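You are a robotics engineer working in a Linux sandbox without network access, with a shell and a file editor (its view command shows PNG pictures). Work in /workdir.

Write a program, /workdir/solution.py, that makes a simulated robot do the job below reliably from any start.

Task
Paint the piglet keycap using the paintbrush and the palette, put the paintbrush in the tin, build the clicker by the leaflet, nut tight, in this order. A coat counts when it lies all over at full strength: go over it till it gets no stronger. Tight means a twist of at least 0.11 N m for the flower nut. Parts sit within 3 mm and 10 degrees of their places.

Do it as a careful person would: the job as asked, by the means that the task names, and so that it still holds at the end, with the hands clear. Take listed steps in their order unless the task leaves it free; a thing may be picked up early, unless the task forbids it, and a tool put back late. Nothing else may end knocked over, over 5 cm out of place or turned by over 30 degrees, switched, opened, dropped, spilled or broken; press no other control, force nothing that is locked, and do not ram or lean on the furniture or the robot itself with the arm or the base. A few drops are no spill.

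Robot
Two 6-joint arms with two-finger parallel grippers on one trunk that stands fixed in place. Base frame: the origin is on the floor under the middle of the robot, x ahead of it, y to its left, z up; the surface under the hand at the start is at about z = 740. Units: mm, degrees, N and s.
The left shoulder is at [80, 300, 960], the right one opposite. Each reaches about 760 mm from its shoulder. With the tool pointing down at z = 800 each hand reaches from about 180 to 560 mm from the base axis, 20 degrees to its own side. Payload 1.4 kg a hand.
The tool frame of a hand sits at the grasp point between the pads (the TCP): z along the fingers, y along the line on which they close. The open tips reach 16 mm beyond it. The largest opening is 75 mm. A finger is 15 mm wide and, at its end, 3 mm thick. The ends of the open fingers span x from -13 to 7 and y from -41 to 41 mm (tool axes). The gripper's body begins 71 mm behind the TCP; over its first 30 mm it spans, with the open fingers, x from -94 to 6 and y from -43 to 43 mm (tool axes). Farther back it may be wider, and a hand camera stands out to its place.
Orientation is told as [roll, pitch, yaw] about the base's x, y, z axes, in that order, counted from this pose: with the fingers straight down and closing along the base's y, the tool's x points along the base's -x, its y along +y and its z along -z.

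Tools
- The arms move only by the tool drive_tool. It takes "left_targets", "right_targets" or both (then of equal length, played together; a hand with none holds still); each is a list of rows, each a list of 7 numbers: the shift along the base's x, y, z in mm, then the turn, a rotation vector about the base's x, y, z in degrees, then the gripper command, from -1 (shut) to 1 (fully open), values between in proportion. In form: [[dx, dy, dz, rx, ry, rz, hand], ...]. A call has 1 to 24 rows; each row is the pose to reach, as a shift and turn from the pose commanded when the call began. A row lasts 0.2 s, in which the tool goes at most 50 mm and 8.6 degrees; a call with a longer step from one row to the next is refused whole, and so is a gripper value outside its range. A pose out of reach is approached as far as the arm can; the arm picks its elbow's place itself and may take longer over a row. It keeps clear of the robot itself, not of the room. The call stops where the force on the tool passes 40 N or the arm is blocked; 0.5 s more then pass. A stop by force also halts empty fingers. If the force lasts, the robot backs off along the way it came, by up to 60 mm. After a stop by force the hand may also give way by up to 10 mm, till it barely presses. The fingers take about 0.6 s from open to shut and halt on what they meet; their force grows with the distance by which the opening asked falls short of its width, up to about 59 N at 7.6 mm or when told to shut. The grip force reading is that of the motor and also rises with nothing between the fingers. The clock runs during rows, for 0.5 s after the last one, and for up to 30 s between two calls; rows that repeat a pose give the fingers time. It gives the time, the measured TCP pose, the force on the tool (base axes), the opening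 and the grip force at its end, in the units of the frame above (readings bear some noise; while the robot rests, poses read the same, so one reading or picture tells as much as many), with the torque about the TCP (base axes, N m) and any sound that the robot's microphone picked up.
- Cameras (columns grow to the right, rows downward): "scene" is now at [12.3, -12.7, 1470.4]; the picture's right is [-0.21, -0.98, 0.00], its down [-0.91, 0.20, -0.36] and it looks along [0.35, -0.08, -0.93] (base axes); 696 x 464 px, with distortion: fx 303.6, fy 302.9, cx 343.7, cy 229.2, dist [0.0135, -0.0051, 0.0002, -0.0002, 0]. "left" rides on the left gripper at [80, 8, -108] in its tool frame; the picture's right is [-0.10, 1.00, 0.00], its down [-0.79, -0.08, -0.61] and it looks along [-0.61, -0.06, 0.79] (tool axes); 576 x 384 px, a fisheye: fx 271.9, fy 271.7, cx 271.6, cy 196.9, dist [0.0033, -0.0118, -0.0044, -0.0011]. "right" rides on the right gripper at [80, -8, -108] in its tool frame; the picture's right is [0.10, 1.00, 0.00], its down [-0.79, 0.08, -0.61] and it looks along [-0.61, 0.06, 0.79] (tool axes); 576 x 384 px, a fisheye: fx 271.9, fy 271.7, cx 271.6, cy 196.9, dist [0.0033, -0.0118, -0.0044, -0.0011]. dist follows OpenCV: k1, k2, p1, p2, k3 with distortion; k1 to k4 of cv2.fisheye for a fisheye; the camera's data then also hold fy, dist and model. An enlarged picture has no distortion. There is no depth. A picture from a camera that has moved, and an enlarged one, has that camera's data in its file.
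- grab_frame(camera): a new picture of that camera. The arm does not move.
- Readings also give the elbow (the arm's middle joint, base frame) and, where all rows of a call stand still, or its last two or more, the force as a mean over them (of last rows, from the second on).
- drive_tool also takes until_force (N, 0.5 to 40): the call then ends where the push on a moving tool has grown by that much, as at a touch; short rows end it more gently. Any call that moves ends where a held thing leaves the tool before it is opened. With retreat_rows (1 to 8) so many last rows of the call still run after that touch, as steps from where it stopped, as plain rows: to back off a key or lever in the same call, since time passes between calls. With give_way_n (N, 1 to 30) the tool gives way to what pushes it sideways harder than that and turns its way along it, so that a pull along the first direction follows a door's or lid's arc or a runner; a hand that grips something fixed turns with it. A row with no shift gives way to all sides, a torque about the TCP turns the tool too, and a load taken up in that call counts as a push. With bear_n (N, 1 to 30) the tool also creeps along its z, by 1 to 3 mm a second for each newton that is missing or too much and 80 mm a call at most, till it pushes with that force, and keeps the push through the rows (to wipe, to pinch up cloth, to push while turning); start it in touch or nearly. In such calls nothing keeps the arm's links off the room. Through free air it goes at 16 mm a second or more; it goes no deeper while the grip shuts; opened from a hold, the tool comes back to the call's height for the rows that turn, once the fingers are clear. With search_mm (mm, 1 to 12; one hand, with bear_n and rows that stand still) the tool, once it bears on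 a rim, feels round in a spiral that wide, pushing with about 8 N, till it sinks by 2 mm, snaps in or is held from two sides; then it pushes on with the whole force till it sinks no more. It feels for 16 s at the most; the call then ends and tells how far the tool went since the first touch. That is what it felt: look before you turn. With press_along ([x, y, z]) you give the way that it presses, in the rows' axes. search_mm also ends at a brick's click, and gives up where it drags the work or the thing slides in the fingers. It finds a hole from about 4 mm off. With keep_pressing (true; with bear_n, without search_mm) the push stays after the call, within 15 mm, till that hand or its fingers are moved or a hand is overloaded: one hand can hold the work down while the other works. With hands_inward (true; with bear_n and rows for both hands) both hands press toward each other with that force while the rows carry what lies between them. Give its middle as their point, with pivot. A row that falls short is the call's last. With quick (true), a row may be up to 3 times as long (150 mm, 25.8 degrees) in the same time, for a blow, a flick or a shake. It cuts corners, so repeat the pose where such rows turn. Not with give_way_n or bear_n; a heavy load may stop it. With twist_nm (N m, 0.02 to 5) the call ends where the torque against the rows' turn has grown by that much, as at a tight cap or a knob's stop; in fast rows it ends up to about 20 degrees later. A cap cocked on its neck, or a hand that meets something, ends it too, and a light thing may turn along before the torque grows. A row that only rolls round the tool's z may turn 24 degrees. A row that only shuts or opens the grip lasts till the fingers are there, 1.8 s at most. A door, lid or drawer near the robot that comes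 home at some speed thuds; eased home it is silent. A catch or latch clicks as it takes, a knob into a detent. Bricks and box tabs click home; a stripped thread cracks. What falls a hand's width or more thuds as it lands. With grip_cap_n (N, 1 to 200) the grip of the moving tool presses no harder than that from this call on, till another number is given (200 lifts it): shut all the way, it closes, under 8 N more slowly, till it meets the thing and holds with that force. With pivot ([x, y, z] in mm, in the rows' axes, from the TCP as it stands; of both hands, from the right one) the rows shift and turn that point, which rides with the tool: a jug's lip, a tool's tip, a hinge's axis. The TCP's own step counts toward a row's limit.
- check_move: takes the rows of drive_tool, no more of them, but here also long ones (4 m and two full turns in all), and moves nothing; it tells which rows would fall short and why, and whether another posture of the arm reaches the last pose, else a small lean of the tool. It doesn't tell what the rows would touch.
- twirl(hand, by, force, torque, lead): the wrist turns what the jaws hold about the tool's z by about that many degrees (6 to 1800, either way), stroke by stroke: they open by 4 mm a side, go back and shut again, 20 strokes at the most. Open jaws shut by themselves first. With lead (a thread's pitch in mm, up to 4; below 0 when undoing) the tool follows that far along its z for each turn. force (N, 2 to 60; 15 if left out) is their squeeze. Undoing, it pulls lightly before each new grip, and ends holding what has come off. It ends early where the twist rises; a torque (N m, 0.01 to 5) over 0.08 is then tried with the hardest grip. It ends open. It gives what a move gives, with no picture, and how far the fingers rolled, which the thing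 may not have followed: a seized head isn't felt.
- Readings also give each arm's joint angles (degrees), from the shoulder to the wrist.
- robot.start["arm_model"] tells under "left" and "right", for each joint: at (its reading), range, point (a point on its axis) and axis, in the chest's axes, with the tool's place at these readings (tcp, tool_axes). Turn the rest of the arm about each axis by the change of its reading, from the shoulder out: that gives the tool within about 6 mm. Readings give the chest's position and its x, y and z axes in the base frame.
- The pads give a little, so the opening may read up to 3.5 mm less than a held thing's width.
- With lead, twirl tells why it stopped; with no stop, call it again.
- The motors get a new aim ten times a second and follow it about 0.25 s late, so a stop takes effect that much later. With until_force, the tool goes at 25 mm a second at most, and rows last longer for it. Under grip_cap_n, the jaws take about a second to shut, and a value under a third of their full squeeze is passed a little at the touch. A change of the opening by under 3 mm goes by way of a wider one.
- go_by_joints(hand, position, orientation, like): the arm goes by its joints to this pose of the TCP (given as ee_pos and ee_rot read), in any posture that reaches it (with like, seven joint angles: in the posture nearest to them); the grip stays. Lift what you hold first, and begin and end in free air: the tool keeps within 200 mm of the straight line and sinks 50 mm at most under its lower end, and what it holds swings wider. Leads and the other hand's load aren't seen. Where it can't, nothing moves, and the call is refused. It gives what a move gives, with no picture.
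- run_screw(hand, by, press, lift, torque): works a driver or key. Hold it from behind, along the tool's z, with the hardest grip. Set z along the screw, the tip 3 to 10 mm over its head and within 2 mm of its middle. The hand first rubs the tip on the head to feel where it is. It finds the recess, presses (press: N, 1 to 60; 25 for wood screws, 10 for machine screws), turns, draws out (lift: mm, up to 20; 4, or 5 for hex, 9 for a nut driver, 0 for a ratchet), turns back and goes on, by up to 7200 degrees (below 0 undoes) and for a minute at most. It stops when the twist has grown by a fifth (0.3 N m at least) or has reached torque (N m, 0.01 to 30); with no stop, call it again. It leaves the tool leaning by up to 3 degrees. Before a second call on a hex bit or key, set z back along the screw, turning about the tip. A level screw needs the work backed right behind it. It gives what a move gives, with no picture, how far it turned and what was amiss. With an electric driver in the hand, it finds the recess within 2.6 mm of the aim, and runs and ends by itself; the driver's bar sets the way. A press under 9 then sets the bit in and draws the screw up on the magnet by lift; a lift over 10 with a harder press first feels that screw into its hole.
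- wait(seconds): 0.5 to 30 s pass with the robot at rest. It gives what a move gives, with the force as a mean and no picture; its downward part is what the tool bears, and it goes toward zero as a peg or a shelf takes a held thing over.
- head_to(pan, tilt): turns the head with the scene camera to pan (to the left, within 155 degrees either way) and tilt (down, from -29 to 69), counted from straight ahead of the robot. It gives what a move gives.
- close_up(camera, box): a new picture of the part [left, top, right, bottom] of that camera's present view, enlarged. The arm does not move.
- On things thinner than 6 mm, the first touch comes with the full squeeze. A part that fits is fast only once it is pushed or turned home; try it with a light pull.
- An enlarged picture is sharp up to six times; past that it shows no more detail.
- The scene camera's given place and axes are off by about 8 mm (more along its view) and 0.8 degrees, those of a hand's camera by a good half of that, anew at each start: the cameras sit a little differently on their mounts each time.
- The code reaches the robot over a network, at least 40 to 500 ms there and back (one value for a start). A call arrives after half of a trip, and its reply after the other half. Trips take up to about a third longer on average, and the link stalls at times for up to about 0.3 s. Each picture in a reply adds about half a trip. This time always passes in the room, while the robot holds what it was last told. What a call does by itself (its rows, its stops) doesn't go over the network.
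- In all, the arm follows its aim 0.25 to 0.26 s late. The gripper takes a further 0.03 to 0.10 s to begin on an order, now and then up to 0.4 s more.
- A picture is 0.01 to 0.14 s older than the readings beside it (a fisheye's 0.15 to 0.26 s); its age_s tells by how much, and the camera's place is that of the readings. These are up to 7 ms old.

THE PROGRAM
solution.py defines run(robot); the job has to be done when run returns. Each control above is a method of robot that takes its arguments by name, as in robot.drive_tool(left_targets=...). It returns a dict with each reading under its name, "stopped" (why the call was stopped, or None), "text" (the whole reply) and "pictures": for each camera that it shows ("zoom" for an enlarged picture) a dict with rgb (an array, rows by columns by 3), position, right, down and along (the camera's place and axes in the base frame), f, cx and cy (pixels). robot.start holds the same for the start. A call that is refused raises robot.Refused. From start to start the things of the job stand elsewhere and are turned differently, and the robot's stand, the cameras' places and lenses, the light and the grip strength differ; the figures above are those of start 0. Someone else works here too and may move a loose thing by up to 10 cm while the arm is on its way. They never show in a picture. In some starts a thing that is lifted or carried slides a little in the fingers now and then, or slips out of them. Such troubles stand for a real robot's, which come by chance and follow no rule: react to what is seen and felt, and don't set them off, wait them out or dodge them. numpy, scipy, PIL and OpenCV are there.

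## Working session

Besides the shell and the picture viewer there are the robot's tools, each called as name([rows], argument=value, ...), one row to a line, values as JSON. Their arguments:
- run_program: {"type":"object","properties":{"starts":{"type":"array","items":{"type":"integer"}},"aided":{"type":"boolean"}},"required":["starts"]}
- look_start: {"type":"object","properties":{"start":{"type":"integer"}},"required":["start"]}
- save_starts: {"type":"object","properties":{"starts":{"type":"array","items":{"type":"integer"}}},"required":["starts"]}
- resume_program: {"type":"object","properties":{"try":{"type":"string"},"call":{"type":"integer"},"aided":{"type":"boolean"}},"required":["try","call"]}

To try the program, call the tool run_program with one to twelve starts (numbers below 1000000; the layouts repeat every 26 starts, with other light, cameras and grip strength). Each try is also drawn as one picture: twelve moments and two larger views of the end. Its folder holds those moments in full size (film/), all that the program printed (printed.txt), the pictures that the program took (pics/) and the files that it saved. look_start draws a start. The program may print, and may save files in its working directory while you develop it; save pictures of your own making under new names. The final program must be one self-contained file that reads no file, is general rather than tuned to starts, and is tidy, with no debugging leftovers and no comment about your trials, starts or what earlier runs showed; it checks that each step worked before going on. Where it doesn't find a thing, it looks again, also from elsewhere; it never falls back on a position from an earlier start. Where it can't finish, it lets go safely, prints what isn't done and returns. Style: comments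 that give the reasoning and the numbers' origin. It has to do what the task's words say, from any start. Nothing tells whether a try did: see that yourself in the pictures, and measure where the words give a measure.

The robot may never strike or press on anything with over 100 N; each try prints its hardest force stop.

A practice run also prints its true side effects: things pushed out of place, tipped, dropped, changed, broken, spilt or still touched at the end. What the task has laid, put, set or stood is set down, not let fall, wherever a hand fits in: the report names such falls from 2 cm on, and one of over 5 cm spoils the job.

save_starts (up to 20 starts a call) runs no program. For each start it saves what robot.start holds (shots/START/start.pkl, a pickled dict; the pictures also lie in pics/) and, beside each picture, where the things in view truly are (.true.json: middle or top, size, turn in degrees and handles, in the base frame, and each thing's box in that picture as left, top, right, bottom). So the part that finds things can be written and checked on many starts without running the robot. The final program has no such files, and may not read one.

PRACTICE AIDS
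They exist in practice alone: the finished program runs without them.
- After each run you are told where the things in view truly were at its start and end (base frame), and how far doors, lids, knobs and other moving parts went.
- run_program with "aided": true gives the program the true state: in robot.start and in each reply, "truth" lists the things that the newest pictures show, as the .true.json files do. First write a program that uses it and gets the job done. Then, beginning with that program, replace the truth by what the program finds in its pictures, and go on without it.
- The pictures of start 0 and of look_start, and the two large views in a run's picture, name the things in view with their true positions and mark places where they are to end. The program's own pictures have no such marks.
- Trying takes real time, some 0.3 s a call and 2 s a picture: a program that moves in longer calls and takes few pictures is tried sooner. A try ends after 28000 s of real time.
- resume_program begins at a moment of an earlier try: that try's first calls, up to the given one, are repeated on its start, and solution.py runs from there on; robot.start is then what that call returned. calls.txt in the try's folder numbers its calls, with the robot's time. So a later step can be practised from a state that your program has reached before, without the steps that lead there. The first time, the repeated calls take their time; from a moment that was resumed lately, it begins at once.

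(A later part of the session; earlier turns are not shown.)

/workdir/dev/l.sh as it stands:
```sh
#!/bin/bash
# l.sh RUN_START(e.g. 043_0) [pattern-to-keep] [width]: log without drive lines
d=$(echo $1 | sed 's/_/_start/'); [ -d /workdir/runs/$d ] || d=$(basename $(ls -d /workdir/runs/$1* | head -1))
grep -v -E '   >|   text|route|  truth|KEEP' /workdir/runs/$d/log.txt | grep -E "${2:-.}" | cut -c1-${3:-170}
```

run_program(starts=[210,206,212,213,214,215,216,217,218,219,220,221], aided=true)

```text
start 210: the program ran to its end; ended at 1477 s after 738 calls; force stops 0; side effects: none; picture: runs/067_start210/film.png
truly, at the start (base frame, mm): paintbrush middle [410.0, -324.0, 762.0], turned 4.0 degrees; piglet keycap middle [424.0, 61.0, 747.0], turned 139.0 degrees; palette middle [499.0, -232.0, 745.0], turned -78.0 degrees; tin top [333.0, -280.0, 744.0], turned -91.0 degrees; clicker base middle [403.0, -66.0, 759.0], turned -12.0 degrees; clicker cover middle [561.0, 159.0, 744.0], turned -66.0 degrees; flower nut middle [343.0, 375.0, 747.0], turned 132.0 degrees; hen keycap middle [344.0, 172.0, 747.0], turned 43.0 degrees; cow keycap middle [460.0, 128.0, 747.0], turned 118.0 degrees; panda keycap middle [278.0, 217.0, 747.0], turned 95.0 degrees; brush rest middle [411.0, -329.0, 752.0], turned -86.0 degrees; tin middle [333.0, -280.0, 749.0], turned -91.0 degrees; fourth switch stem middle [438.0, -73.0, 774.0], slid to -0.0 (shut 0.0, open 3.0); third switch stem middle [401.0, -66.0, 774.0], slid to -0.0 (shut 0.0, open 3.0); second switch stem middle [364.0, -58.0, 774.0], slid to -0.0 (shut 0.0, open 3.0); first switch stem middle [327.0, -50.0, 774.0], slid to -0.0 (shut 0.0, open 3.0)
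truly, at the end (base frame, mm): paintbrush middle [327.0, -281.0, 749.0], turned 0.0 degrees; piglet keycap middle [388.0, 37.0, 781.0], turned -45.0 degrees; palette middle [500.0, -232.0, 745.0], turned -78.0 degrees; tin top [330.0, -279.0, 744.0], turned -91.0 degrees; clicker base middle [362.0, 62.0, 759.0], turned -45.0 degrees; clicker cover middle [363.0, 62.0, 762.0], turned -45.0 degrees; flower nut middle [422.0, 2.0, 774.0], turned 49.0 degrees; hen keycap middle [307.0, 117.0, 781.0], turned -45.0 degrees; cow keycap middle [334.0, 90.0, 781.0], turned -45.0 degrees; panda keycap middle [361.0, 63.0, 781.0], turned -45.0 degrees; brush rest middle [411.0, -329.0, 752.0], turned -86.0 degrees; tin middle [330.0, -279.0, 749.0], turned -91.0 degrees
truly, parts that move: fourth switch stem slides from 0 (shut) to 3 (open) mm: -0 at the start, -0 to 3 on the way, -0 at the end; third switch stem slides from 0 (shut) to 3 (open) mm: -0 at the start, -0 to 3 on the way, -0 at the end; second switch stem slides from 0 (shut) to 3 (open) mm: -0 at the start, -0 to 3 on the way, -0 at the end; first switch stem slides from 0 (shut) to 3 (open) mm: -0 at the start, -0 to 3 on the way, -0 at the end
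put the nut on: the nut has missed the stud
Done.

start 206: the program ran to its end; ended at 1465 s after 822 calls; force stops 0; side effects: none; picture: runs/067_start206/film.png
truly, at the start (base frame, mm): paintbrush middle [456.0, -296.0, 762.0], turned 18.0 degrees; piglet keycap middle [518.0, 20.0, 747.0], turned -109.0 degrees; palette middle [555.0, -361.0, 745.0], turned 87.0 degrees; tin top [360.0, -299.0, 744.0], turned -94.0 degrees; clicker base middle [418.0, -126.0, 759.0], turned 0.0 degrees; clicker cover middle [676.0, 233.0, 744.0], turned -160.0 degrees; flower nut middle [572.0, 336.0, 747.0], turned -76.0 degrees; hen keycap middle [451.0, 178.0, 747.0], turned 170.0 degrees; cow keycap middle [572.0, -26.0, 747.0], turned 168.0 degrees; panda keycap middle [402.0, 242.0, 747.0], turned 90.0 degrees; tin middle [360.0, -299.0, 749.0], turned -94.0 degrees; brush rest middle [458.0, -300.0, 752.0], turned -72.0 degrees; second switch stem middle [378.0, -126.0, 774.0], slid to -0.0 (shut 0.0, open 3.0); third switch stem middle [416.0, -126.0, 774.0], slid to -0.0 (shut 0.0, open 3.0); first switch stem middle [340.0, -127.0, 774.0], slid to -0.0 (shut 0.0, open 3.0); fourth switch stem middle [454.0, -126.0, 774.0], slid to -0.0 (shut 0.0, open 3.0)
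truly, at the end (base frame, mm): paintbrush middle [360.0, -299.0, 749.0], turned -4.0 degrees; piglet keycap middle [429.0, 48.0, 781.0], turned 59.0 degrees; palette middle [555.0, -361.0, 745.0], turned 88.0 degrees; tin top [360.0, -299.0, 744.0], turned -94.0 degrees; clicker base middle [410.0, 18.0, 759.0], turned 59.0 degrees; clicker cover middle [410.0, 17.0, 762.0], turned 59.0 degrees; flower nut middle [454.0, 90.0, 774.0], turned 123.0 degrees; hen keycap middle [370.0, -49.0, 781.0], turned 59.0 degrees; cow keycap middle [389.0, -17.0, 781.0], turned 58.0 degrees; panda keycap middle [409.0, 16.0, 781.0], turned 59.0 degrees; tin middle [360.0, -299.0, 749.0], turned -94.0 degrees; brush rest middle [458.0, -298.0, 752.0], turned -72.0 degrees
truly, parts that move: second switch stem slides from 0 (shut) to 3 (open) mm: -0 at the start, -0 to 3 on the way, -0 at the end; third switch stem slides from 0 (shut) to 3 (open) mm: -0 at the start, -0 to 3 on the way, -0 at the end; first switch stem slides from 0 (shut) to 3 (open) mm: -0 at the start, -0 to 3 on the way, -0 at the end; fourth switch stem slides from 0 (shut) to 3 (open) mm: -0 at the start, -0 to 3 on the way, -0 at the end
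click the hen on: the base is not where it was
click the hen on: the base is not where it was
Done.

start 212: the program ran to its end; ended at 1221 s after 661 calls; force stops 0; side effects: none; picture: runs/067_start212/film.png
truly, at the start (base frame, mm): paintbrush middle [314.0, -168.0, 762.0], turned 1.0 degrees; piglet keycap middle [324.0, 124.0, 747.0], turned -7.0 degrees; palette middle [475.0, -348.0, 745.0], turned -119.0 degrees; tin top [209.0, -276.0, 744.0], turned -94.0 degrees; clicker base middle [387.0, 115.0, 759.0], turned 91.0 degrees; clicker cover middle [494.0, 345.0, 744.0], turned -45.0 degrees; flower nut middle [294.0, 281.0, 747.0], turned -115.0 degrees; hen keycap middle [259.0, 354.0, 747.0], turned -61.0 degrees; cow keycap middle [258.0, 155.0, 747.0], turned 86.0 degrees; panda keycap middle [301.0, 225.0, 747.0], turned 153.0 degrees; fourth switch stem middle [386.0, 151.0, 774.0], slid to -0.0 (shut 0.0, open 3.0); brush rest middle [315.0, -173.0, 752.0], turned -89.0 degrees; third switch stem middle [387.0, 113.0, 774.0], slid to -0.0 (shut 0.0, open 3.0); tin middle [209.0, -276.0, 749.0], turned -94.0 degrees; second switch stem middle [388.0, 75.0, 774.0], slid to -0.0 (shut 0.0, open 3.0); first switch stem middle [389.0, 37.0, 774.0], slid to -0.0 (shut 0.0, open 3.0)
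truly, at the end (base frame, mm): paintbrush middle [184.0, -271.0, 749.0], turned 175.0 degrees; piglet keycap middle [348.0, 149.0, 781.0], turned 59.0 degrees; palette middle [475.0, -348.0, 745.0], turned -120.0 degrees; tin top [210.0, -277.0, 744.0], turned -95.0 degrees; clicker base middle [330.0, 118.0, 759.0], turned 59.0 degrees; clicker cover middle [330.0, 117.0, 762.0], turned 59.0 degrees; flower nut middle [374.0, 190.0, 774.0], turned 93.0 degrees; hen keycap middle [289.0, 51.0, 781.0], turned 59.0 degrees; cow keycap middle [309.0, 84.0, 781.0], turned 58.0 degrees; panda keycap middle [329.0, 116.0, 781.0], turned 59.0 degrees; tin middle [210.0, -277.0, 749.0], turned -95.0 degrees; brush rest middle [314.0, -173.0, 752.0], turned -88.0 degrees; fourth switch stem middle [348.0, 149.0, 774.0], slid to -0.0 (shut 0.0, open 3.0)
truly, parts that move: fourth switch stem slides from 0 (shut) to 3 (open) mm: -0 at the start, -0 to 3 on the way, -0 at the end; third switch stem slides from 0 (shut) to 3 (open) mm: -0 at the start, -0 to 3 on the way, -0 at the end; second switch stem slides from 0 (shut) to 3 (open) mm: -0 at the start, -0 to -0 on the way, -0 at the end; first switch stem slides from 0 (shut) to 3 (open) mm: -0 at the start, -0 to 3 on the way, -0 at the end
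Done.

start 213: the program ran to its end; ended at 1377 s after 745 calls; force stops 0; side effects: none; picture: runs/067_start213/film.png
truly, at the start (base frame, mm): paintbrush middle [372.0, -278.0, 762.0], turned 0.0 degrees; piglet keycap middle [279.0, -13.0, 747.0], turned 9.0 degrees; palette middle [459.0, -279.0, 745.0], turned -91.0 degrees; tin top [281.0, -339.0, 744.0], turned -91.0 degrees; clicker base middle [469.0, -83.0, 759.0], turned 89.0 degrees; clicker cover middle [524.0, 248.0, 744.0], turned -110.0 degrees; flower nut middle [327.0, 358.0, 747.0], turned 71.0 degrees; hen keycap middle [303.0, 181.0, 747.0], turned -12.0 degrees; cow keycap middle [423.0, 168.0, 747.0], turned -74.0 degrees; panda keycap middle [298.0, 127.0, 747.0], turned 141.0 degrees; brush rest middle [372.0, -283.0, 752.0], turned -90.0 degrees; tin middle [281.0, -339.0, 749.0], turned -91.0 degrees; first switch stem middle [468.0, -161.0, 774.0], slid to -0.0 (shut 0.0, open 3.0); second switch stem middle [468.0, -123.0, 774.0], slid to -0.0 (shut 0.0, open 3.0); third switch stem middle [469.0, -85.0, 774.0], slid to -0.0 (shut 0.0, open 3.0); fourth switch stem middle [470.0, -47.0, 774.0], slid to -0.0 (shut 0.0, open 3.0)
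truly, at the end (base frame, mm): paintbrush middle [281.0, -339.0, 749.0], turned -2.0 degrees; piglet keycap middle [414.0, 30.0, 781.0], turned 42.0 degrees; palette middle [459.0, -279.0, 745.0], turned -91.0 degrees; tin top [277.0, -338.0, 744.0], turned -90.0 degrees; clicker base middle [387.0, 6.0, 759.0], turned 42.0 degrees; clicker cover middle [387.0, 5.0, 762.0], turned 42.0 degrees; flower nut middle [451.0, 63.0, 774.0], turned -54.0 degrees; hen keycap middle [330.0, -46.0, 781.0], turned 42.0 degrees; cow keycap middle [358.0, -21.0, 781.0], turned 42.0 degrees; panda keycap middle [386.0, 5.0, 781.0], turned 41.0 degrees; tin middle [277.0, -338.0, 749.0], turned -90.0 degrees; brush rest middle [373.0, -283.0, 752.0], turned -90.0 degrees
truly, parts that move: first switch stem slides from 0 (shut) to 3 (open) mm: -0 at the start, -0 to 3 on the way, -0 at the end; second switch stem slides from 0 (shut) to 3 (open) mm: -0 at the start, -0 to 3 on the way, -0 at the end; third switch stem slides from 0 (shut) to 3 (open) mm: -0 at the start, -0 to 3 on the way, -0 at the end; fourth switch stem slides from 0 (shut) to 3 (open) mm: -0 at the start, -0 to 3 on the way, -0 at the end
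Done.

start 214: the program ran to its end; ended at 1463 s after 799 calls; force stops 0; side effects: none; picture: runs/067_start214/film.png
truly, at the start (base frame, mm): paintbrush middle [463.0, -365.0, 762.0], turned 21.0 degrees; piglet keycap middle [418.0, -96.0, 747.0], turned -7.0 degrees; palette middle [586.0, -434.0, 745.0], turned -78.0 degrees; tin top [345.0, -375.0, 744.0], turned -89.0 degrees; clicker base middle [491.0, -196.0, 759.0], turned -1.0 degrees; clicker cover middle [677.0, 180.0, 744.0], turned 159.0 degrees; flower nut middle [394.0, 106.0, 747.0], turned 21.0 degrees; hen keycap middle [539.0, 77.0, 747.0], turned 46.0 degrees; cow keycap middle [488.0, -74.0, 747.0], turned 18.0 degrees; panda keycap middle [455.0, 95.0, 747.0], turned -42.0 degrees; first switch stem middle [413.0, -195.0, 774.0], slid to -0.0 (shut 0.0, open 3.0); second switch stem middle [451.0, -196.0, 774.0], slid to -0.0 (shut 0.0, open 3.0); tin middle [345.0, -375.0, 749.0], turned -89.0 degrees; brush rest middle [466.0, -370.0, 752.0], turned -69.0 degrees; third switch stem middle [489.0, -196.0, 774.0], slid to -0.0 (shut 0.0, open 3.0); fourth switch stem middle [527.0, -196.0, 774.0], slid to -0.0 (shut 0.0, open 3.0)
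truly, at the end (base frame, mm): paintbrush middle [346.0, -374.0, 749.0], turned 0.0 degrees; piglet keycap middle [378.0, -87.0, 781.0], turned -105.0 degrees; palette middle [586.0, -434.0, 745.0], turned -79.0 degrees; tin top [350.0, -374.0, 744.0], turned -90.0 degrees; clicker base middle [387.0, -52.0, 759.0], turned -105.0 degrees; clicker cover middle [387.0, -51.0, 762.0], turned -105.0 degrees; flower nut middle [365.0, -134.0, 774.0], turned -47.0 degrees; hen keycap middle [407.0, 24.0, 781.0], turned -105.0 degrees; cow keycap middle [398.0, -13.0, 781.0], turned -105.0 degrees; panda keycap middle [388.0, -50.0, 781.0], turned -105.0 degrees; tin middle [350.0, -374.0, 749.0], turned -90.0 degrees; brush rest middle [465.0, -370.0, 752.0], turned -69.0 degrees
truly, parts that move: first switch stem slides from 0 (shut) to 3 (open) mm: -0 at the start, -0 to 3 on the way, -0 at the end; second switch stem slides from 0 (shut) to 3 (open) mm: -0 at the start, -0 to 3 on the way, -0 at the end; third switch stem slides from 0 (shut) to 3 (open) mm: -0 at the start, -0 to 3 on the way, -0 at the end; fourth switch stem slides from 0 (shut) to 3 (open) mm: -0 at the start, -0 to 3 on the way, -0 at the end
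Done.

start 215: the program ran to its end; ended at 1306 s after 714 calls; force stops 0; side effects: none; picture: runs/067_start215/film.png
truly, at the start (base frame, mm): paintbrush middle [364.0, -377.0, 762.0], turned 14.0 degrees; piglet keycap middle [310.0, -27.0, 747.0], turned -87.0 degrees; palette middle [464.0, -335.0, 745.0], turned 92.0 degrees; tin top [264.0, -359.0, 744.0], turned -98.0 degrees; clicker base middle [400.0, -63.0, 759.0], turned 75.0 degrees; clicker cover middle [581.0, 197.0, 744.0], turned -26.0 degrees; flower nut middle [331.0, 243.0, 747.0], turned 142.0 degrees; hen keycap middle [423.0, 163.0, 747.0], turned -48.0 degrees; cow keycap middle [320.0, 104.0, 747.0], turned 125.0 degrees; panda keycap middle [315.0, 22.0, 747.0], turned 4.0 degrees; brush rest middle [365.0, -382.0, 752.0], turned -76.0 degrees; first switch stem middle [380.0, -139.0, 774.0], slid to -0.0 (shut 0.0, open 3.0); tin middle [264.0, -359.0, 749.0], turned -98.0 degrees; second switch stem middle [390.0, -102.0, 774.0], slid to -0.0 (shut 0.0, open 3.0); third switch stem middle [399.0, -65.0, 774.0], slid to -0.0 (shut 0.0, open 3.0); leaflet middle [623.0, -138.0, 873.0], turned -91.0 degrees
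truly, at the end (base frame, mm): paintbrush middle [258.0, -358.0, 748.0], turned -8.0 degrees; piglet keycap middle [417.0, 50.0, 781.0], turned 60.0 degrees; palette middle [464.0, -336.0, 745.0], turned 92.0 degrees; tin top [259.0, -358.0, 744.0], turned -98.0 degrees; clicker base middle [399.0, 19.0, 759.0], turned 60.0 degrees; clicker cover middle [399.0, 20.0, 762.0], turned 60.0 degrees; flower nut middle [442.0, 93.0, 774.0], turned 20.0 degrees; hen keycap middle [360.0, -48.0, 781.0], turned 60.0 degrees; cow keycap middle [379.0, -15.0, 781.0], turned 59.0 degrees; panda keycap middle [398.0, 18.0, 781.0], turned 60.0 degrees; brush rest middle [365.0, -382.0, 752.0], turned -76.0 degrees; tin middle [259.0, -358.0, 749.0], turned -98.0 degrees
truly, parts that move: first switch stem slides from 0 (shut) to 3 (open) mm: -0 at the start, -0 to 3 on the way, -0 at the end; second switch stem slides from 0 (shut) to 3 (open) mm: -0 at the start, -0 to 3 on the way, -0 at the end; third switch stem slides from 0 (shut) to 3 (open) mm: -0 at the start, -0 to 3 on the way, -0 at the end; fourth switch stem slides from 0 (shut) to 3 (open) mm: -0 at the start, -0 to 3 on the way, -0 at the end
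Done.

start 216: the program ran to its end; ended at 1428 s after 723 calls; force stops 0; side effects: none; picture: runs/067_start216/film.png
truly, at the start (base frame, mm): paintbrush middle [384.0, -278.0, 762.0], turned -11.0 degrees; piglet keycap middle [408.0, 132.0, 747.0], turned -81.0 degrees; palette middle [561.0, -237.0, 745.0], turned -4.0 degrees; tin top [247.0, -130.0, 744.0], turned 87.0 degrees; clicker base middle [432.0, -40.0, 759.0], turned 98.0 degrees; clicker cover middle [481.0, 235.0, 744.0], turned -85.0 degrees; flower nut middle [451.0, 440.0, 747.0], turned 154.0 degrees; hen keycap middle [278.0, 255.0, 747.0], turned -5.0 degrees; cow keycap middle [366.0, 274.0, 747.0], turned 119.0 degrees; panda keycap middle [300.0, 326.0, 747.0], turned -29.0 degrees; brush rest middle [384.0, -283.0, 752.0], turned -101.0 degrees; first switch stem middle [443.0, -117.0, 774.0], slid to -0.0 (shut 0.0, open 3.0); second switch stem middle [437.0, -80.0, 774.0], slid to -0.0 (shut 0.0, open 3.0); tin middle [247.0, -130.0, 749.0], turned 87.0 degrees; third switch stem middle [432.0, -42.0, 774.0], slid to -0.0 (shut 0.0, open 3.0); fourth switch stem middle [427.0, -4.0, 774.0], slid to -0.0 (shut 0.0, open 3.0)
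truly, at the end (base frame, mm): paintbrush middle [250.0, -126.0, 749.0], turned 177.0 degrees; piglet keycap middle [371.0, 110.0, 781.0], turned 87.0 degrees; palette middle [561.0, -237.0, 745.0], turned -4.0 degrees; tin top [249.0, -131.0, 744.0], turned 87.0 degrees; clicker base middle [369.0, 74.0, 759.0], turned 87.0 degrees; clicker cover middle [369.0, 74.0, 762.0], turned 87.0 degrees; flower nut middle [373.0, 159.0, 774.0], turned 155.0 degrees; hen keycap middle [365.0, -4.0, 781.0], turned 87.0 degrees; cow keycap middle [367.0, 34.0, 781.0], turned 87.0 degrees; panda keycap middle [369.0, 72.0, 781.0], turned 87.0 degrees; brush rest middle [383.0, -283.0, 752.0], turned -101.0 degrees; fourth switch stem middle [371.0, 110.0, 774.0], slid to -0.0 (shut 0.0, open 3.0); tin middle [249.0, -131.0, 749.0], turned 87.0 degrees
truly, parts that move: first switch stem slides from 0 (shut) to 3 (open) mm: -0 at the start, -0 to 3 on the way, -0 at the end; second switch stem slides from 0 (shut) to 3 (open) mm: -0 at the start, -0 to 3 on the way, -0 at the end; third switch stem slides from 0 (shut) to 3 (open) mm: -0 at the start, -0 to 3 on the way, -0 at the end; fourth switch stem slides from 0 (shut) to 3 (open) mm: -0 at the start, -0 to 3 on the way, -0 at the end
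Done.

start 217: the program ran to its end; ended at 1492 s after 730 calls; force stops 0; side effects: none; picture: runs/067_start217/film.png
truly, at the start (base frame, mm): paintbrush middle [446.0, -242.0, 762.0], turned 19.0 degrees; piglet keycap middle [337.0, 102.0, 747.0], turned 24.0 degrees; palette middle [584.0, -275.0, 745.0], turned -11.0 degrees; tin top [309.0, -283.0, 744.0], turned -94.0 degrees; clicker base middle [468.0, 15.0, 759.0], turned -90.0 degrees; clicker cover middle [539.0, 100.0, 744.0], turned -95.0 degrees; flower nut middle [522.0, 363.0, 747.0], turned -7.0 degrees; hen keycap middle [372.0, 206.0, 747.0], turned -176.0 degrees; cow keycap middle [460.0, 159.0, 747.0], turned -10.0 degrees; panda keycap middle [323.0, 276.0, 747.0], turned -152.0 degrees; brush rest middle [448.0, -247.0, 752.0], turned -71.0 degrees; tin middle [309.0, -283.0, 749.0], turned -94.0 degrees; first switch stem middle [468.0, 93.0, 774.0], slid to -0.0 (shut 0.0, open 3.0); second switch stem middle [468.0, 55.0, 774.0], slid to -0.0 (shut 0.0, open 3.0); fourth switch stem middle [468.0, -21.0, 774.0], slid to -0.0 (shut 0.0, open 3.0); third switch stem middle [468.0, 17.0, 774.0], slid to -0.0 (shut 0.0, open 3.0)
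truly, at the end (base frame, mm): paintbrush middle [308.0, -283.0, 749.0], turned -4.0 degrees; piglet keycap middle [376.0, 51.0, 781.0], turned -60.0 degrees; palette middle [585.0, -275.0, 745.0], turned -11.0 degrees; tin top [309.0, -283.0, 744.0], turned -94.0 degrees; clicker base middle [358.0, 82.0, 759.0], turned -60.0 degrees; clicker cover middle [358.0, 82.0, 762.0], turned -60.0 degrees; flower nut middle [400.0, 9.0, 774.0], turned -90.0 degrees; hen keycap middle [319.0, 150.0, 781.0], turned -60.0 degrees; cow keycap middle [338.0, 117.0, 781.0], turned -60.0 degrees; panda keycap middle [357.0, 84.0, 781.0], turned -60.0 degrees; tin middle [309.0, -283.0, 749.0], turned -94.0 degrees; brush rest middle [448.0, -246.0, 752.0], turned -71.0 degrees
truly, parts that move: first switch stem slides from 0 (shut) to 3 (open) mm: -0 at the start, -0 to 3 on the way, -0 at the end; second switch stem slides from 0 (shut) to 3 (open) mm: -0 at the start, -0 to 3 on the way, -0 at the end; fourth switch stem slides from 0 (shut) to 3 (open) mm: -0 at the start, -0 to 3 on the way, -0 at the end; third switch stem slides from 0 (shut) to 3 (open) mm: -0 at the start, -0 to -0 on the way, -0 at the end
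tighten the nut: the nut is not on its stud
Done.

start 218: the program ran to its end; ended at 1311 s after 741 calls; force stops 0; side effects: none; picture: runs/067_start218/film.png
truly, at the start (base frame, mm): paintbrush middle [415.0, -327.0, 762.0], turned 26.0 degrees; piglet keycap middle [336.0, 28.0, 747.0], turned 104.0 degrees; palette middle [384.0, -134.0, 745.0], turned -129.0 degrees; tin top [212.0, -326.0, 744.0], turned 95.0 degrees; clicker base middle [211.0, -26.0, 759.0], turned -91.0 degrees; clicker cover middle [502.0, 200.0, 744.0], turned 3.0 degrees; flower nut middle [266.0, 150.0, 747.0], turned -80.0 degrees; hen keycap middle [383.0, 111.0, 747.0], turned -66.0 degrees; cow keycap middle [434.0, -22.0, 747.0], turned -113.0 degrees; panda keycap middle [237.0, 208.0, 747.0], turned -152.0 degrees; brush rest middle [418.0, -331.0, 752.0], turned -64.0 degrees; tin middle [212.0, -326.0, 749.0], turned 95.0 degrees; leaflet middle [581.0, -103.0, 873.0], turned -90.0 degrees; fourth switch stem middle [210.0, -62.0, 774.0], slid to -0.0 (shut 0.0, open 3.0); first switch stem middle [212.0, 52.0, 774.0], slid to -0.0 (shut 0.0, open 3.0); second switch stem middle [212.0, 14.0, 774.0], slid to -0.0 (shut 0.0, open 3.0)
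truly, at the end (base frame, mm): paintbrush middle [210.0, -329.0, 749.0], turned 10.0 degrees; piglet keycap middle [247.0, -45.0, 781.0], turned -93.0 degrees; palette middle [384.0, -133.0, 745.0], turned -129.0 degrees; tin top [219.0, -327.0, 744.0], turned 97.0 degrees; clicker base middle [249.0, -9.0, 759.0], turned -93.0 degrees; clicker cover middle [249.0, -10.0, 762.0], turned -93.0 degrees; flower nut middle [244.0, -94.0, 774.0], turned 128.0 degrees; hen keycap middle [252.0, 69.0, 781.0], turned -93.0 degrees; cow keycap middle [251.0, 31.0, 781.0], turned -93.0 degrees; panda keycap middle [249.0, -7.0, 781.0], turned -93.0 degrees; tin middle [219.0, -327.0, 749.0], turned 97.0 degrees; brush rest middle [418.0, -331.0, 752.0], turned -64.0 degrees
truly, parts that move: fourth switch stem slides from 0 (shut) to 3 (open) mm: -0 at the start, -0 to 3 on the way, -0 at the end; first switch stem slides from 0 (shut) to 3 (open) mm: -0 at the start, -0 to 3 on the way, -0 at the end; second switch stem slides from 0 (shut) to 3 (open) mm: -0 at the start, -0 to 3 on the way, -0 at the end; third switch stem slides from 0 (shut) to 3 (open) mm: -0 at the start, -0 to 3 on the way, -0 at the end
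Done.

start 219: the program ran to its end; ended at 1205 s after 693 calls; force stops 0; side effects: none; picture: runs/067_start219/film.png
truly, at the start (base frame, mm): paintbrush middle [345.0, -297.0, 762.0], turned -9.0 degrees; piglet keycap middle [443.0, 91.0, 747.0], turned -3.0 degrees; palette middle [463.0, -259.0, 745.0], turned 106.0 degrees; tin top [242.0, -324.0, 744.0], turned -91.0 degrees; clicker base middle [404.0, -76.0, 759.0], turned 22.0 degrees; clicker cover middle [538.0, 328.0, 744.0], turned 77.0 degrees; flower nut middle [346.0, 329.0, 747.0], turned 50.0 degrees; hen keycap middle [292.0, 158.0, 747.0], turned -126.0 degrees; cow keycap middle [419.0, 173.0, 747.0], turned -66.0 degrees; panda keycap middle [314.0, 219.0, 747.0], turned -138.0 degrees; brush rest middle [345.0, -302.0, 752.0], turned -99.0 degrees; tin middle [242.0, -324.0, 749.0], turned -91.0 degrees; first switch stem middle [332.0, -105.0, 774.0], slid to -0.0 (shut 0.0, open 3.0); second switch stem middle [367.0, -91.0, 774.0], slid to -0.0 (shut 0.0, open 3.0); third switch stem middle [402.0, -77.0, 774.0], slid to -0.0 (shut 0.0, open 3.0); fourth switch stem middle [437.0, -63.0, 774.0], slid to -0.0 (shut 0.0, open 3.0)
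truly, at the end (base frame, mm): paintbrush middle [238.0, -327.0, 748.0], turned -1.0 degrees; piglet keycap middle [422.0, 73.0, 781.0], turned 60.0 degrees; palette middle [463.0, -259.0, 745.0], turned 106.0 degrees; tin top [237.0, -323.0, 744.0], turned -91.0 degrees; clicker base middle [404.0, 41.0, 759.0], turned 60.0 degrees; clicker cover middle [404.0, 42.0, 762.0], turned 60.0 degrees; flower nut middle [446.0, 115.0, 774.0], turned -17.0 degrees; hen keycap middle [364.0, -26.0, 781.0], turned 60.0 degrees; cow keycap middle [383.0, 7.0, 781.0], turned 59.0 degrees; panda keycap middle [403.0, 40.0, 781.0], turned 60.0 degrees; tin middle [237.0, -323.0, 749.0], turned -91.0 degrees; brush rest middle [344.0, -302.0, 752.0], turned -99.0 degrees
truly, parts that move: first switch stem slides from 0 (shut) to 3 (open) mm: -0 at the start, -0 to 3 on the way, -0 at the end; second switch stem slides from 0 (shut) to 3 (open) mm: -0 at the start, -0 to 3 on the way, -0 at the end; third switch stem slides from 0 (shut) to 3 (open) mm: -0 at the start, -0 to 3 on the way, -0 at the end; fourth switch stem slides from 0 (shut) to 3 (open) mm: -0 at the start, -0 to 3 on the way, -0 at the end; light switch rocker turns from -7 (shut) to 7 (open) degrees: 7 at the start, 7 to 7 on the way, 7 at the end
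put the nut on: the nut is not where it was
Done.

start 220: the program ran to its end; ended at 1263 s after 709 calls; force stops 0; side effects: none; picture: runs/067_start220/film.png
truly, at the start (base frame, mm): paintbrush middle [362.0, -340.0, 762.0], turned 0.0 degrees; piglet keycap middle [322.0, 31.0, 747.0], turned -24.0 degrees; palette middle [444.0, -270.0, 745.0], turned -82.0 degrees; tin top [278.0, -325.0, 744.0], turned -89.0 degrees; clicker base middle [375.0, -65.0, 759.0], turned -163.0 degrees; clicker cover middle [522.0, 243.0, 744.0], turned -85.0 degrees; flower nut middle [420.0, 315.0, 747.0], turned 148.0 degrees; hen keycap middle [296.0, 171.0, 747.0], turned 63.0 degrees; cow keycap middle [450.0, 109.0, 747.0], turned 20.0 degrees; panda keycap middle [290.0, 278.0, 747.0], turned -7.0 degrees; brush rest middle [363.0, -345.0, 752.0], turned -90.0 degrees; tin middle [278.0, -325.0, 749.0], turned -89.0 degrees; fourth switch stem middle [341.0, -76.0, 774.0], slid to -0.0 (shut 0.0, open 3.0); third switch stem middle [377.0, -64.0, 774.0], slid to -0.0 (shut 0.0, open 3.0); second switch stem middle [413.0, -53.0, 774.0], slid to -0.0 (shut 0.0, open 3.0); first switch stem middle [449.0, -42.0, 774.0], slid to -0.0 (shut 0.0, open 3.0)
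truly, at the end (base frame, mm): paintbrush middle [273.0, -326.0, 748.0], turned -180.0 degrees; piglet keycap middle [379.0, 125.0, 781.0], turned 102.0 degrees; palette middle [444.0, -270.0, 745.0], turned -82.0 degrees; tin top [275.0, -325.0, 744.0], turned -90.0 degrees; clicker base middle [386.0, 90.0, 759.0], turned 102.0 degrees; clicker cover middle [386.0, 91.0, 762.0], turned 102.0 degrees; flower nut middle [368.0, 173.0, 774.0], turned 54.0 degrees; hen keycap middle [403.0, 14.0, 781.0], turned 102.0 degrees; cow keycap middle [395.0, 51.0, 781.0], turned 102.0 degrees; panda keycap middle [387.0, 88.0, 781.0], turned 102.0 degrees; brush rest middle [363.0, -345.0, 752.0], turned -90.0 degrees; tin middle [275.0, -325.0, 749.0], turned -90.0 degrees; fourth switch stem middle [379.0, 125.0, 774.0], slid to -0.0 (shut 0.0, open 3.0)
truly, parts that move: fourth switch stem slides from 0 (shut) to 3 (open) mm: -0 at the start, -0 to 3 on the way, -0 at the end; third switch stem slides from 0 (shut) to 3 (open) mm: -0 at the start, -0 to 3 on the way, -0 at the end; second switch stem slides from 0 (shut) to 3 (open) mm: -0 at the start, -0 to 3 on the way, -0 at the end; first switch stem slides from 0 (shut) to 3 (open) mm: -0 at the start, -0 to 3 on the way, -0 at the end
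Done.

start 221: the program ran to its end; ended at 1440 s after 709 calls; force stops 0; side effects: none; picture: runs/067_start221/film.png
truly, at the start (base frame, mm): paintbrush middle [450.0, -326.0, 762.0], turned -2.0 degrees; piglet keycap middle [323.0, -64.0, 747.0], turned 90.0 degrees; palette middle [580.0, -438.0, 745.0], turned -155.0 degrees; tin top [307.0, -325.0, 744.0], turned -95.0 degrees; clicker base middle [504.0, -63.0, 759.0], turned -65.0 degrees; clicker cover middle [438.0, 276.0, 744.0], turned -2.0 degrees; flower nut middle [384.0, 207.0, 747.0], turned -99.0 degrees; hen keycap middle [327.0, 196.0, 747.0], turned 30.0 degrees; cow keycap middle [581.0, 114.0, 747.0], turned 165.0 degrees; panda keycap middle [322.0, -2.0, 747.0], turned -95.0 degrees; brush rest middle [450.0, -331.0, 752.0], turned -92.0 degrees; tin middle [307.0, -325.0, 749.0], turned -95.0 degrees; fourth switch stem middle [519.0, -96.0, 774.0], slid to -0.0 (shut 0.0, open 3.0); third switch stem middle [503.0, -61.0, 774.0], slid to -0.0 (shut 0.0, open 3.0); second switch stem middle [487.0, -27.0, 774.0], slid to -0.0 (shut 0.0, open 3.0); first switch stem middle [471.0, 8.0, 774.0], slid to -0.0 (shut 0.0, open 3.0)
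truly, at the end (base frame, mm): paintbrush middle [301.0, -324.0, 748.0], turned -6.0 degrees; piglet keycap middle [395.0, 24.0, 781.0], turned -86.0 degrees; palette middle [580.0, -438.0, 745.0], turned -155.0 degrees; tin top [303.0, -324.0, 744.0], turned -95.0 degrees; clicker base middle [393.0, 60.0, 759.0], turned -86.0 degrees; clicker cover middle [393.0, 60.0, 762.0], turned -86.0 degrees; flower nut middle [399.0, -25.0, 774.0], turned -157.0 degrees; hen keycap middle [387.0, 137.0, 781.0], turned -86.0 degrees; cow keycap middle [390.0, 99.0, 781.0], turned -86.0 degrees; panda keycap middle [393.0, 62.0, 781.0], turned -86.0 degrees; tin middle [303.0, -324.0, 749.0], turned -95.0 degrees; brush rest middle [450.0, -331.0, 752.0], turned -92.0 degrees
truly, parts that move: fourth switch stem slides from 0 (shut) to 3 (open) mm: -0 at the start, -0 to 3 on the way, -0 at the end; third switch stem slides from 0 (shut) to 3 (open) mm: -0 at the start, -0 to 3 on the way, -0 at the end; second switch stem slides from 0 (shut) to 3 (open) mm: -0 at the start, -0 to 3 on the way, -0 at the end; first switch stem slides from 0 (shut) to 3 (open) mm: -0 at the start, -0 to 3 on the way, -0 at the end
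Done.
```

```bash
cd /workdir; echo 210; grep -v "   >\|route\|   text" runs/067_start210/log.txt | sed -n '/STEP put the nut/,/STEP tighten/p' | grep -v "truth \(tin\|palette\|leaflet\|hen\|cow\|panda\|piglet\)" | cut -c1-175; echo 206; dev/l.sh 067_206 . 190 | sed -n '/STEP click the hen/,/STEP click the cow/p' | head -50
```

```text
210
[445 838] STEP put the nut on 
[448 844] see left nut share 0.88 seen 1.00 chi 4 [ 3.59 -0.14  0.44  0.31 -0.22 -0.24] [0.11 0.13 0.29 0.33 0.3  0.25] #196
[450 847] see left nut share 0.91 seen 1.00 chi 3 [ 0.84  0.06 -0.24  0.29 -0.19  0.17] [0.11 0.13 0.27 0.28 0.28 0.25] #197
[452 852] at grasp left nut [  0.19  -0.57  18.6    0.     0.   -72.  ] [ 0.48  0.56  0.46 -0.06  0.02 -0.02] 
[455 855] in hand left nut 0.93 68 [ 0.32 -0.4   0.14 -0.29  0.05 -1.06] [0.06 0.11 0.12 0.24 0.32 0.32] [  0.77   0.18 -17.91  -0.29  -0.14  70.94] #198
[455 855] easiest left 11.56 [419.83  -1.67 781.8    0.     0.   -60.2 ] 
[457 859] see left base share 0.69 seen 0.89 chi 4 [-3.01 -0.84 -1.5   0.58  0.42 -0.21] [0.26 0.37 0.49 0.54 0.3  0.19] #199
[459 861] in hand left nut 0.93 69 [-0.02 -0.14 -0.21 -0.12  0.04 -0.03] [0.06 0.11 0.12 0.24 0.33 0.32] [  0.97   0.1  -18.13  -0.41  -0.18  70.91] #200
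[460 861] see left base share 0.71 seen 0.88 chi 2 [-0.53  0.06 -0.03  0.47 -0.05 -0.07] [0.29 0.36 0.5  0.52 0.29 0.19] #201
[461 861] stud 1.00 27 [-0.24  0.49] #202
[466 873] hover nut [  0.51   0.19  42.21  -0.12  -0.04 -15.09] 
[466 873]   truth nut [424.0, 0.0, 790.0] 84.00 1 [783.0, 797.0] | est 
[466 873]   truth base [362.0, 60.0, 759.0] -45.00 0 [740.0, 778.0] | est [361.11  58.92 -44.94]
[467 876] peck [0. 0.] [ 1.18 -0.32 36.44] 
[469 881] peck [0.51 0.16] [ 1.8  -0.45 36.63] 
[471 886] peck [-0.6   1.43] [ 0.18  0.2  36.53] 
[473 890] peck [-1.75  1.45] [-0.76  0.95 36.55] 
[475 895] peck [-1.82  0.01] [-1.25  0.25 36.55] 
[477 900] peck [-0.4  -0.84] [ 1.28 -1.03 36.54] 
[478 901] TROUBLE put the nut on the nut has missed the stud 
[479 903] STEP put the nut on 
[479 903] easiest left 11.50 [421.28  -1.12 781.8    0.     0.   -59.94] 
[481 904] see left base share 0.67 seen 0.89 chi 2 [-0.55  1.52 -0.49  0.48  0.03  0.15] [0.29 0.38 0.51 0.54 0.29 0.2 ] #203
[483 906] in hand left nut 0.89 65 [ 0.07  0.05  0.14  0.   -0.32 -0.23] [0.06 0.11 0.12 0.25 0.32 0.3 ] [  0.95   0.19 -17.99  -0.2   -0.44  70.68] #204
[484 906] see left base share 0.68 seen 0.88 chi 1 [-0.09  0.39  0.13  0.5  -0.07  0.05] [0.27 0.35 0.49 0.52 0.3  0.19] #205
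[485 906] stud 1.00 27 [-0.44  0.36] #206
[487 912] hover nut [  0.38  -0.05  42.07  -0.1   -0.05 -15.04] 
[487 912]   truth nut [423.0, -1.0, 790.0] 84.00 1 [783.0, 798.0] | est 
[487 912]   truth base [362.0, 60.0, 759.0] -45.00 0 [740.0, 778.0] | est [360.5   58.25 -45.1 ]
[488 915] peck [0. 0.] [ 0.63 -1.11 36.49] 
[490 919] peck [0.78 0.55] [ 1.73 -0.53 36.39] 
[492 924] peck [-0.29  1.86] [-0.35  1.19 32.42] 
[493 924] in hand left nut 0.93 68 [-0.09  0.08  0.07 -0.14  0.34 -0.37] [0.06 0.11 0.12 0.25 0.34 0.31] [  0.85   0.13 -17.92  -0.53  -0.23  70.31] #207
[493 924] height [ -1.16   0.69  32.49  -0.2    0.31 -15.31] 
[493 924]   truth nut [422.0, 0.0, 781.0] 84.00 1 [773.0, 788.0] | est 
[493 924]   truth base [362.0, 60.0, 759.0] -45.00 1 [740.0, 779.0] | est [360.5   58.25 -45.1 ]
[496 928] part left nut 0.93 97 [-0.91  1.1  -0.77 -0.34  0.57 56.72] #208
[496 928]   truth nut [423.0, 0.0, 780.0] 84.00 0 [773.0, 787.0] | est 
[496 928]   truth base [362.0, 60.0, 759.0] -45.00 0 [740.0, 778.0] | est [360.5   58.25 -45.1 ]
[496 928] KEEP 6 call 496
[496 928]   truth base [362.0, 60.0, 759.0] -45.00 0 [740.0, 778.0] | est [360.5   58.25 -45.1 ]
[496 928] STEP tighten the nut 
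206
[630 1126] STEP click the hen on 
[635 1137] see left hen share 0.74 seen 1.00 chi 2 [-1.87 -0.65  1.67 -0.12  0.53 -0.21] [0.15 0.11 0.32 0.31 0.27 0.17] #238
[637 1139] see left hen share 0.78 seen 1.00 chi 1 [-0.71 -0.14  0.18  0.05  0.01 -0.08] [0.14 0.11 0.28 0.26 0.23 0.16] #239
[640 1146] at grasp left hen [ -0.6   0.   17.6   0.   -0.  180. ] [ 0.75  0.22  0.15 -0.06 -0.06 -0.15] 
[643 1149] in hand left hen 0.80 171 [ 0.68 -0.1   0.89 -0.04  0.57 -0.17] [0.1  0.07 0.13 0.33 0.17 0.25] [  0.35   0.1  -15.46  -0.9   -0.06 179.83] #240
[645 1154] not there left base 0.17 40 [1.82 2.35 1.68 0.38 0.27 0.48] #241
[647 1154] candidate left base base [386.84 -12.11] 0.66 164 [np.float64(0.66)] #242
[647 1154] see left base share 0.66 seen 0.54 chi 499 [37.1   9.47 -3.7   0.94  0.37  0.98] [0.3  0.26 0.49 0.53 0.55 0.16] #243
[647 1154] TROUBLE click the hen on the base is not where it was 
[647 1154] STEP click the hen on 
[649 1157] see left base share 0.60 seen 0.51 chi 4 [-0.29  1.05 -1.58  0.95  0.37  0.04] [0.35 0.3  0.6  0.65 0.68 0.19] #244
[651 1158] in hand left hen 0.73 156 [ 0.13 -0.05 -3.04 -0.08  1.51 -0.07] [0.12 0.1  0.17 0.45 0.21 0.3 ] [  0.29   0.14 -18.49  -3.31  -0.17 179.73] #245
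[652 1158] see left base share 0.62 seen 0.44 chi 1 [-0.13 -0.06 -0.63  0.07 -0.   -0.11] [0.34 0.25 0.54 0.52 0.69 0.18] #246
[657 1169] hover hen [-0.1   0.21 45.9   0.15 -0.1  -0.21] 
[658 1173] height [-0.34 -0.18 26.41 -0.05 -0.1  -0.23] 
[658 1173] pressed hen False 0 
[661 1178] see left base share 0.57 seen 0.53 chi 1 [-0.22  0.37 -0.5  -0.01 -0.02 -0.02] [0.36 0.27 0.66 0.53 0.68 0.19] #247
[663 1179] in hand left hen 0.73 157 [-0.07 -0.03 -0.04 -0.02  0.06  0.  ] [0.1  0.08 0.15 0.36 0.19 0.25] [  0.36   0.17 -18.52  -3.42  -0.21 179.73] #248
[664 1179] see left base share 0.64 seen 0.48 chi 2 [-0.69  0.14 -0.22  0.23 -0.03 -0.  ] [0.33 0.26 0.58 0.53 0.63 0.18] #249
[669 1190] hover hen [ 0.69  0.15 45.07 -0.03  0.06  0.04] 
[670 1194] height [-0.84 -0.84 26.13 -0.62  0.27  0.01] 
[670 1194] pressed hen False 0 
[673 1199] see left base share 0.65 seen 0.49 chi 8 [ 1.42  0.1  -0.85  0.37 -0.2   0.18] [0.36 0.28 0.63 0.56 0.68 0.19] #250
[675 1200] in hand left hen 0.73 157 [-0.06  0.04 -0.16  0.    0.03  0.01] [0.08 0.07 0.13 0.33 0.16 0.22] [  0.43   0.13 -18.68  -3.46  -0.19 179.73] #251
[676 1200] see left base share 0.57 seen 0.49 chi 1 [ 0.42 -0.02  0.21 -0.38 -0.3  -0.08] [0.34 0.25 0.57 0.51 0.67 0.18] #252
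[680 1209] hover hen [-2.1   0.02 45.21 -0.1  -0.03 -0.07] 
[681 1213] height [-1.77  0.34 25.25 -0.3  -0.14  0.01] 
[681 1213] pressed hen False 0 
[684 1218] see left base share 0.60 seen 0.51 chi 24 [-2.28  0.87 -0.44 -0.1  -0.11 -0.31] [0.34 0.26 0.63 0.52 0.66 0.19] #253
[686 1219] in hand left hen 0.74 160 [ 0.03 -0.02  0.02 -0.05 -0.06 -0.  ] [0.09 0.08 0.14 0.34 0.17 0.24] [  0.4    0.15 -18.66  -3.36  -0.29 179.73] #254
[687 1219] see left base share 0.72 seen 0.47 chi 2 [-0.47 -0.04 -0.28  0.56  0.26  0.14] [0.34 0.28 0.6  0.59 0.64 0.19] #255
[689 1224] hover hen [ 2.93 -0.24 45.68 -0.13 -0.05  0.07] 
[690 1228] height [ 2.64 -0.17 25.14 -0.24 -0.16  0.05] 
[690 1228] pressed hen False 0 
[693 1233] see left base share 0.61 seen 0.48 chi 15 [ 2.07 -0.54 -0.21 -0.05 -0.47  0.17] [0.37 0.25 0.61 0.5  0.71 0.18] #256
[695 1234] in hand left hen 0.73 158 [-0.05  0.03 -0.05  0.12  0.04 -0.06] [0.09 0.07 0.13 0.33 0.17 0.23] [  0.45   0.11 -18.71  -3.42  -0.09 179.66] #257
[696 1234] see left base share 0.63 seen 0.49 chi 3 [ 0.9   0.12  0.12  0.05 -0.06  0.05] [0.34 0.25 0.61 0.5  0.63 0.18] #258
[701 1245] hover hen [ 1.17  4.81 41.84  0.22 -0.1   0.12] 
[702 1249] height [ 0.07  2.88 25.33 -0.28 -0.11  0.18] 
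[702 1249] pressed hen False 0 
[705 1254] see left base share 0.54 seen 0.56 chi 14 [-1.77  0.5   0.28  0.11 -0.41 -0.25] [0.36 0.32 0.64 0.65 0.69 0.19] #259
[707 1255] in hand left hen 0.73 158 [ 0.06 -0.02  0.07 -0.07 -0.05  0.03] [0.1  0.09 0.15 0.42 0.19 0.27] [  0.39   0.13 -18.63  -3.34  -0.2  179.7 ] #260
[708 1255] see left base share 0.69 seen 0.48 chi 2 [-0.66  0.36 -0.15  0.62  0.36  0.07] [0.32 0.29 0.57 0.61 0.61 0.18] #261
[713 1266] hover hen [-1.58 -3.93 46.72 -0.46  0.2  -0.04] 
[714 1270] height [-0.39 -3.06 25.73 -0.46  0.09  0.05] 
[714 1270] pressed hen False 0 
[717 1275] not there left base 0.45 111 [0.55 0.6  0.51 0.17 0.17 0.34] #262
[719 1275] candidate left base base [398.43  14.59] 0.75 158 [np.float64(0.75)] #263
[719 1275] see left base share 0.75 seen 0.45 chi 3395 [-35.76  -0.33  -0.65  -0.35   0.21   0.19] [0.28 0.33 0.87 0.55 0.52 0.2 ] #264
[719 1275] TROUBLE click the hen on the base is not where it was 
```

```bash
cd /workdir; echo 217; dev/l.sh 067_217 . 190 | sed -n '/STEP tighten/,/STEP click the hen/p' | grep -B8 -A12 TROUBLE; echo 219;  dev/l.sh 067_219 . 190 | grep -B5 -A3 TROUBLE; for d in runs/05[89]_* runs/067_*; do echo -n "$(grep -c '\] peck' $d/log.txt) "; done
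```

```text
217
[540 1081] stroke 10 1.27 False 159.28 
[542 1086] part right nut 0.86 89 [ -2.47   0.59  -0.57  -0.12   0.28 -16.67] #218
[549 1111] stroke 11 1.08 False 158.88 
[551 1116] part right nut 0.88 91 [ -1.87  -1.34  -0.55  -0.17   0.02 -13.03] #219
[558 1140] stroke 12 0.20 False 159.19 
[560 1146] part right nut 0.88 91 [ -2.03   0.53  -0.07   0.44  -0.1  -19.4 ] #220
[566 1170] stroke 13 0.16 True 120.67 
[568 1174] part right nut 0.17 18 [ -1.78   0.47   0.49  -0.67   0.34 -11.34] #221
[568 1174] TROUBLE tighten the nut the nut is not on its stud 
[571 1181] STEP tighten the nut 
[571 1181] nut plan right 118.16 -41.84 (48, 12, 6, -85, 0, -30) 
[576 1192] see left base share 0.59 seen 0.89 chi 7 [ 0.85 -1.54  0.01 -0.1   0.    0.16] [0.32 0.15 0.29 0.29 0.17 0.11] #222
[578 1194] see left base share 0.57 seen 0.89 chi 4 [ 0.69 -0.84  0.18 -0.22 -0.   -0.08] [0.32 0.15 0.29 0.28 0.17 0.11] #223
[580 1200] at grasp left base [-90.69   0.    23.06   0.   -30.     0.  ] [-0.46 -0.52 -0.19  0.12  0.06 -0.02] 
[584 1209] see right base share 0.71 seen 0.81 chi 5 [ 0.61 -1.32 -0.62 -0.48  0.16 -0.32] [0.27 0.22 0.35 0.43 0.24 0.11] #224
[585 1209] part right nut 0.93 97 [ 0.66 -2.17 -4.05 -0.29  0.37 42.17] #225
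[590 1220] stroke 0 -0.71 True 5.25 
[592 1221] part right nut 0.86 89 [-0.31 -1.26  0.23  0.31  0.21 -0.03] #226
[596 1228] stroke 1 -0.39 True 5.15 
[599 1234] STEP click the hen on 
219
[426 692] STEP put the nut on 
[429 698] see left nut share 0.90 seen 1.00 chi 11 [ 1.78 -4.74  2.29 -0.14 -0.07 -0.18] [0.12 0.12 0.29 0.36 0.34 0.24] #187
[431 700] not there left nut 0.00 0 [0.73 0.71 0.45 0.19 0.19 0.39] #188
[433 700] candidate left nut nut [386.05 332.8 ] 0.94 98 [np.float64(0.94), np.float64(0.29), np.float64(0.93), np.float64(0.93)] #189
[433 700] see left nut share 0.94 seen 1.00 chi 3618 [-34.85  38.93   0.78   0.2    0.44  -1.68] [0.21 0.14 0.3  0.32 0.31 0.35] #190
[433 700] TROUBLE put the nut on the nut is not where it was 
[434 702] STEP put the nut on 
[436 704] see left nut share 0.95 seen 1.00 chi 1 [ 0.28  0.53 -0.03  0.21  0.19  0.33] [0.12 0.12 0.29 0.35 0.32 0.24] #191
[438 706] see left nut share 0.98 seen 1.00 chi 5 [0.08 0.89 0.4  0.35 0.29 0.2 ] [0.12 0.12 0.27 0.3  0.28 0.23] #192
5 1 1 1 4 1 7 1 1 1 1 1 1 3 3 1 1 1 1 3 1 4 1 1 1 9 1 1 1 1 1 1 1 1 1 1 
```

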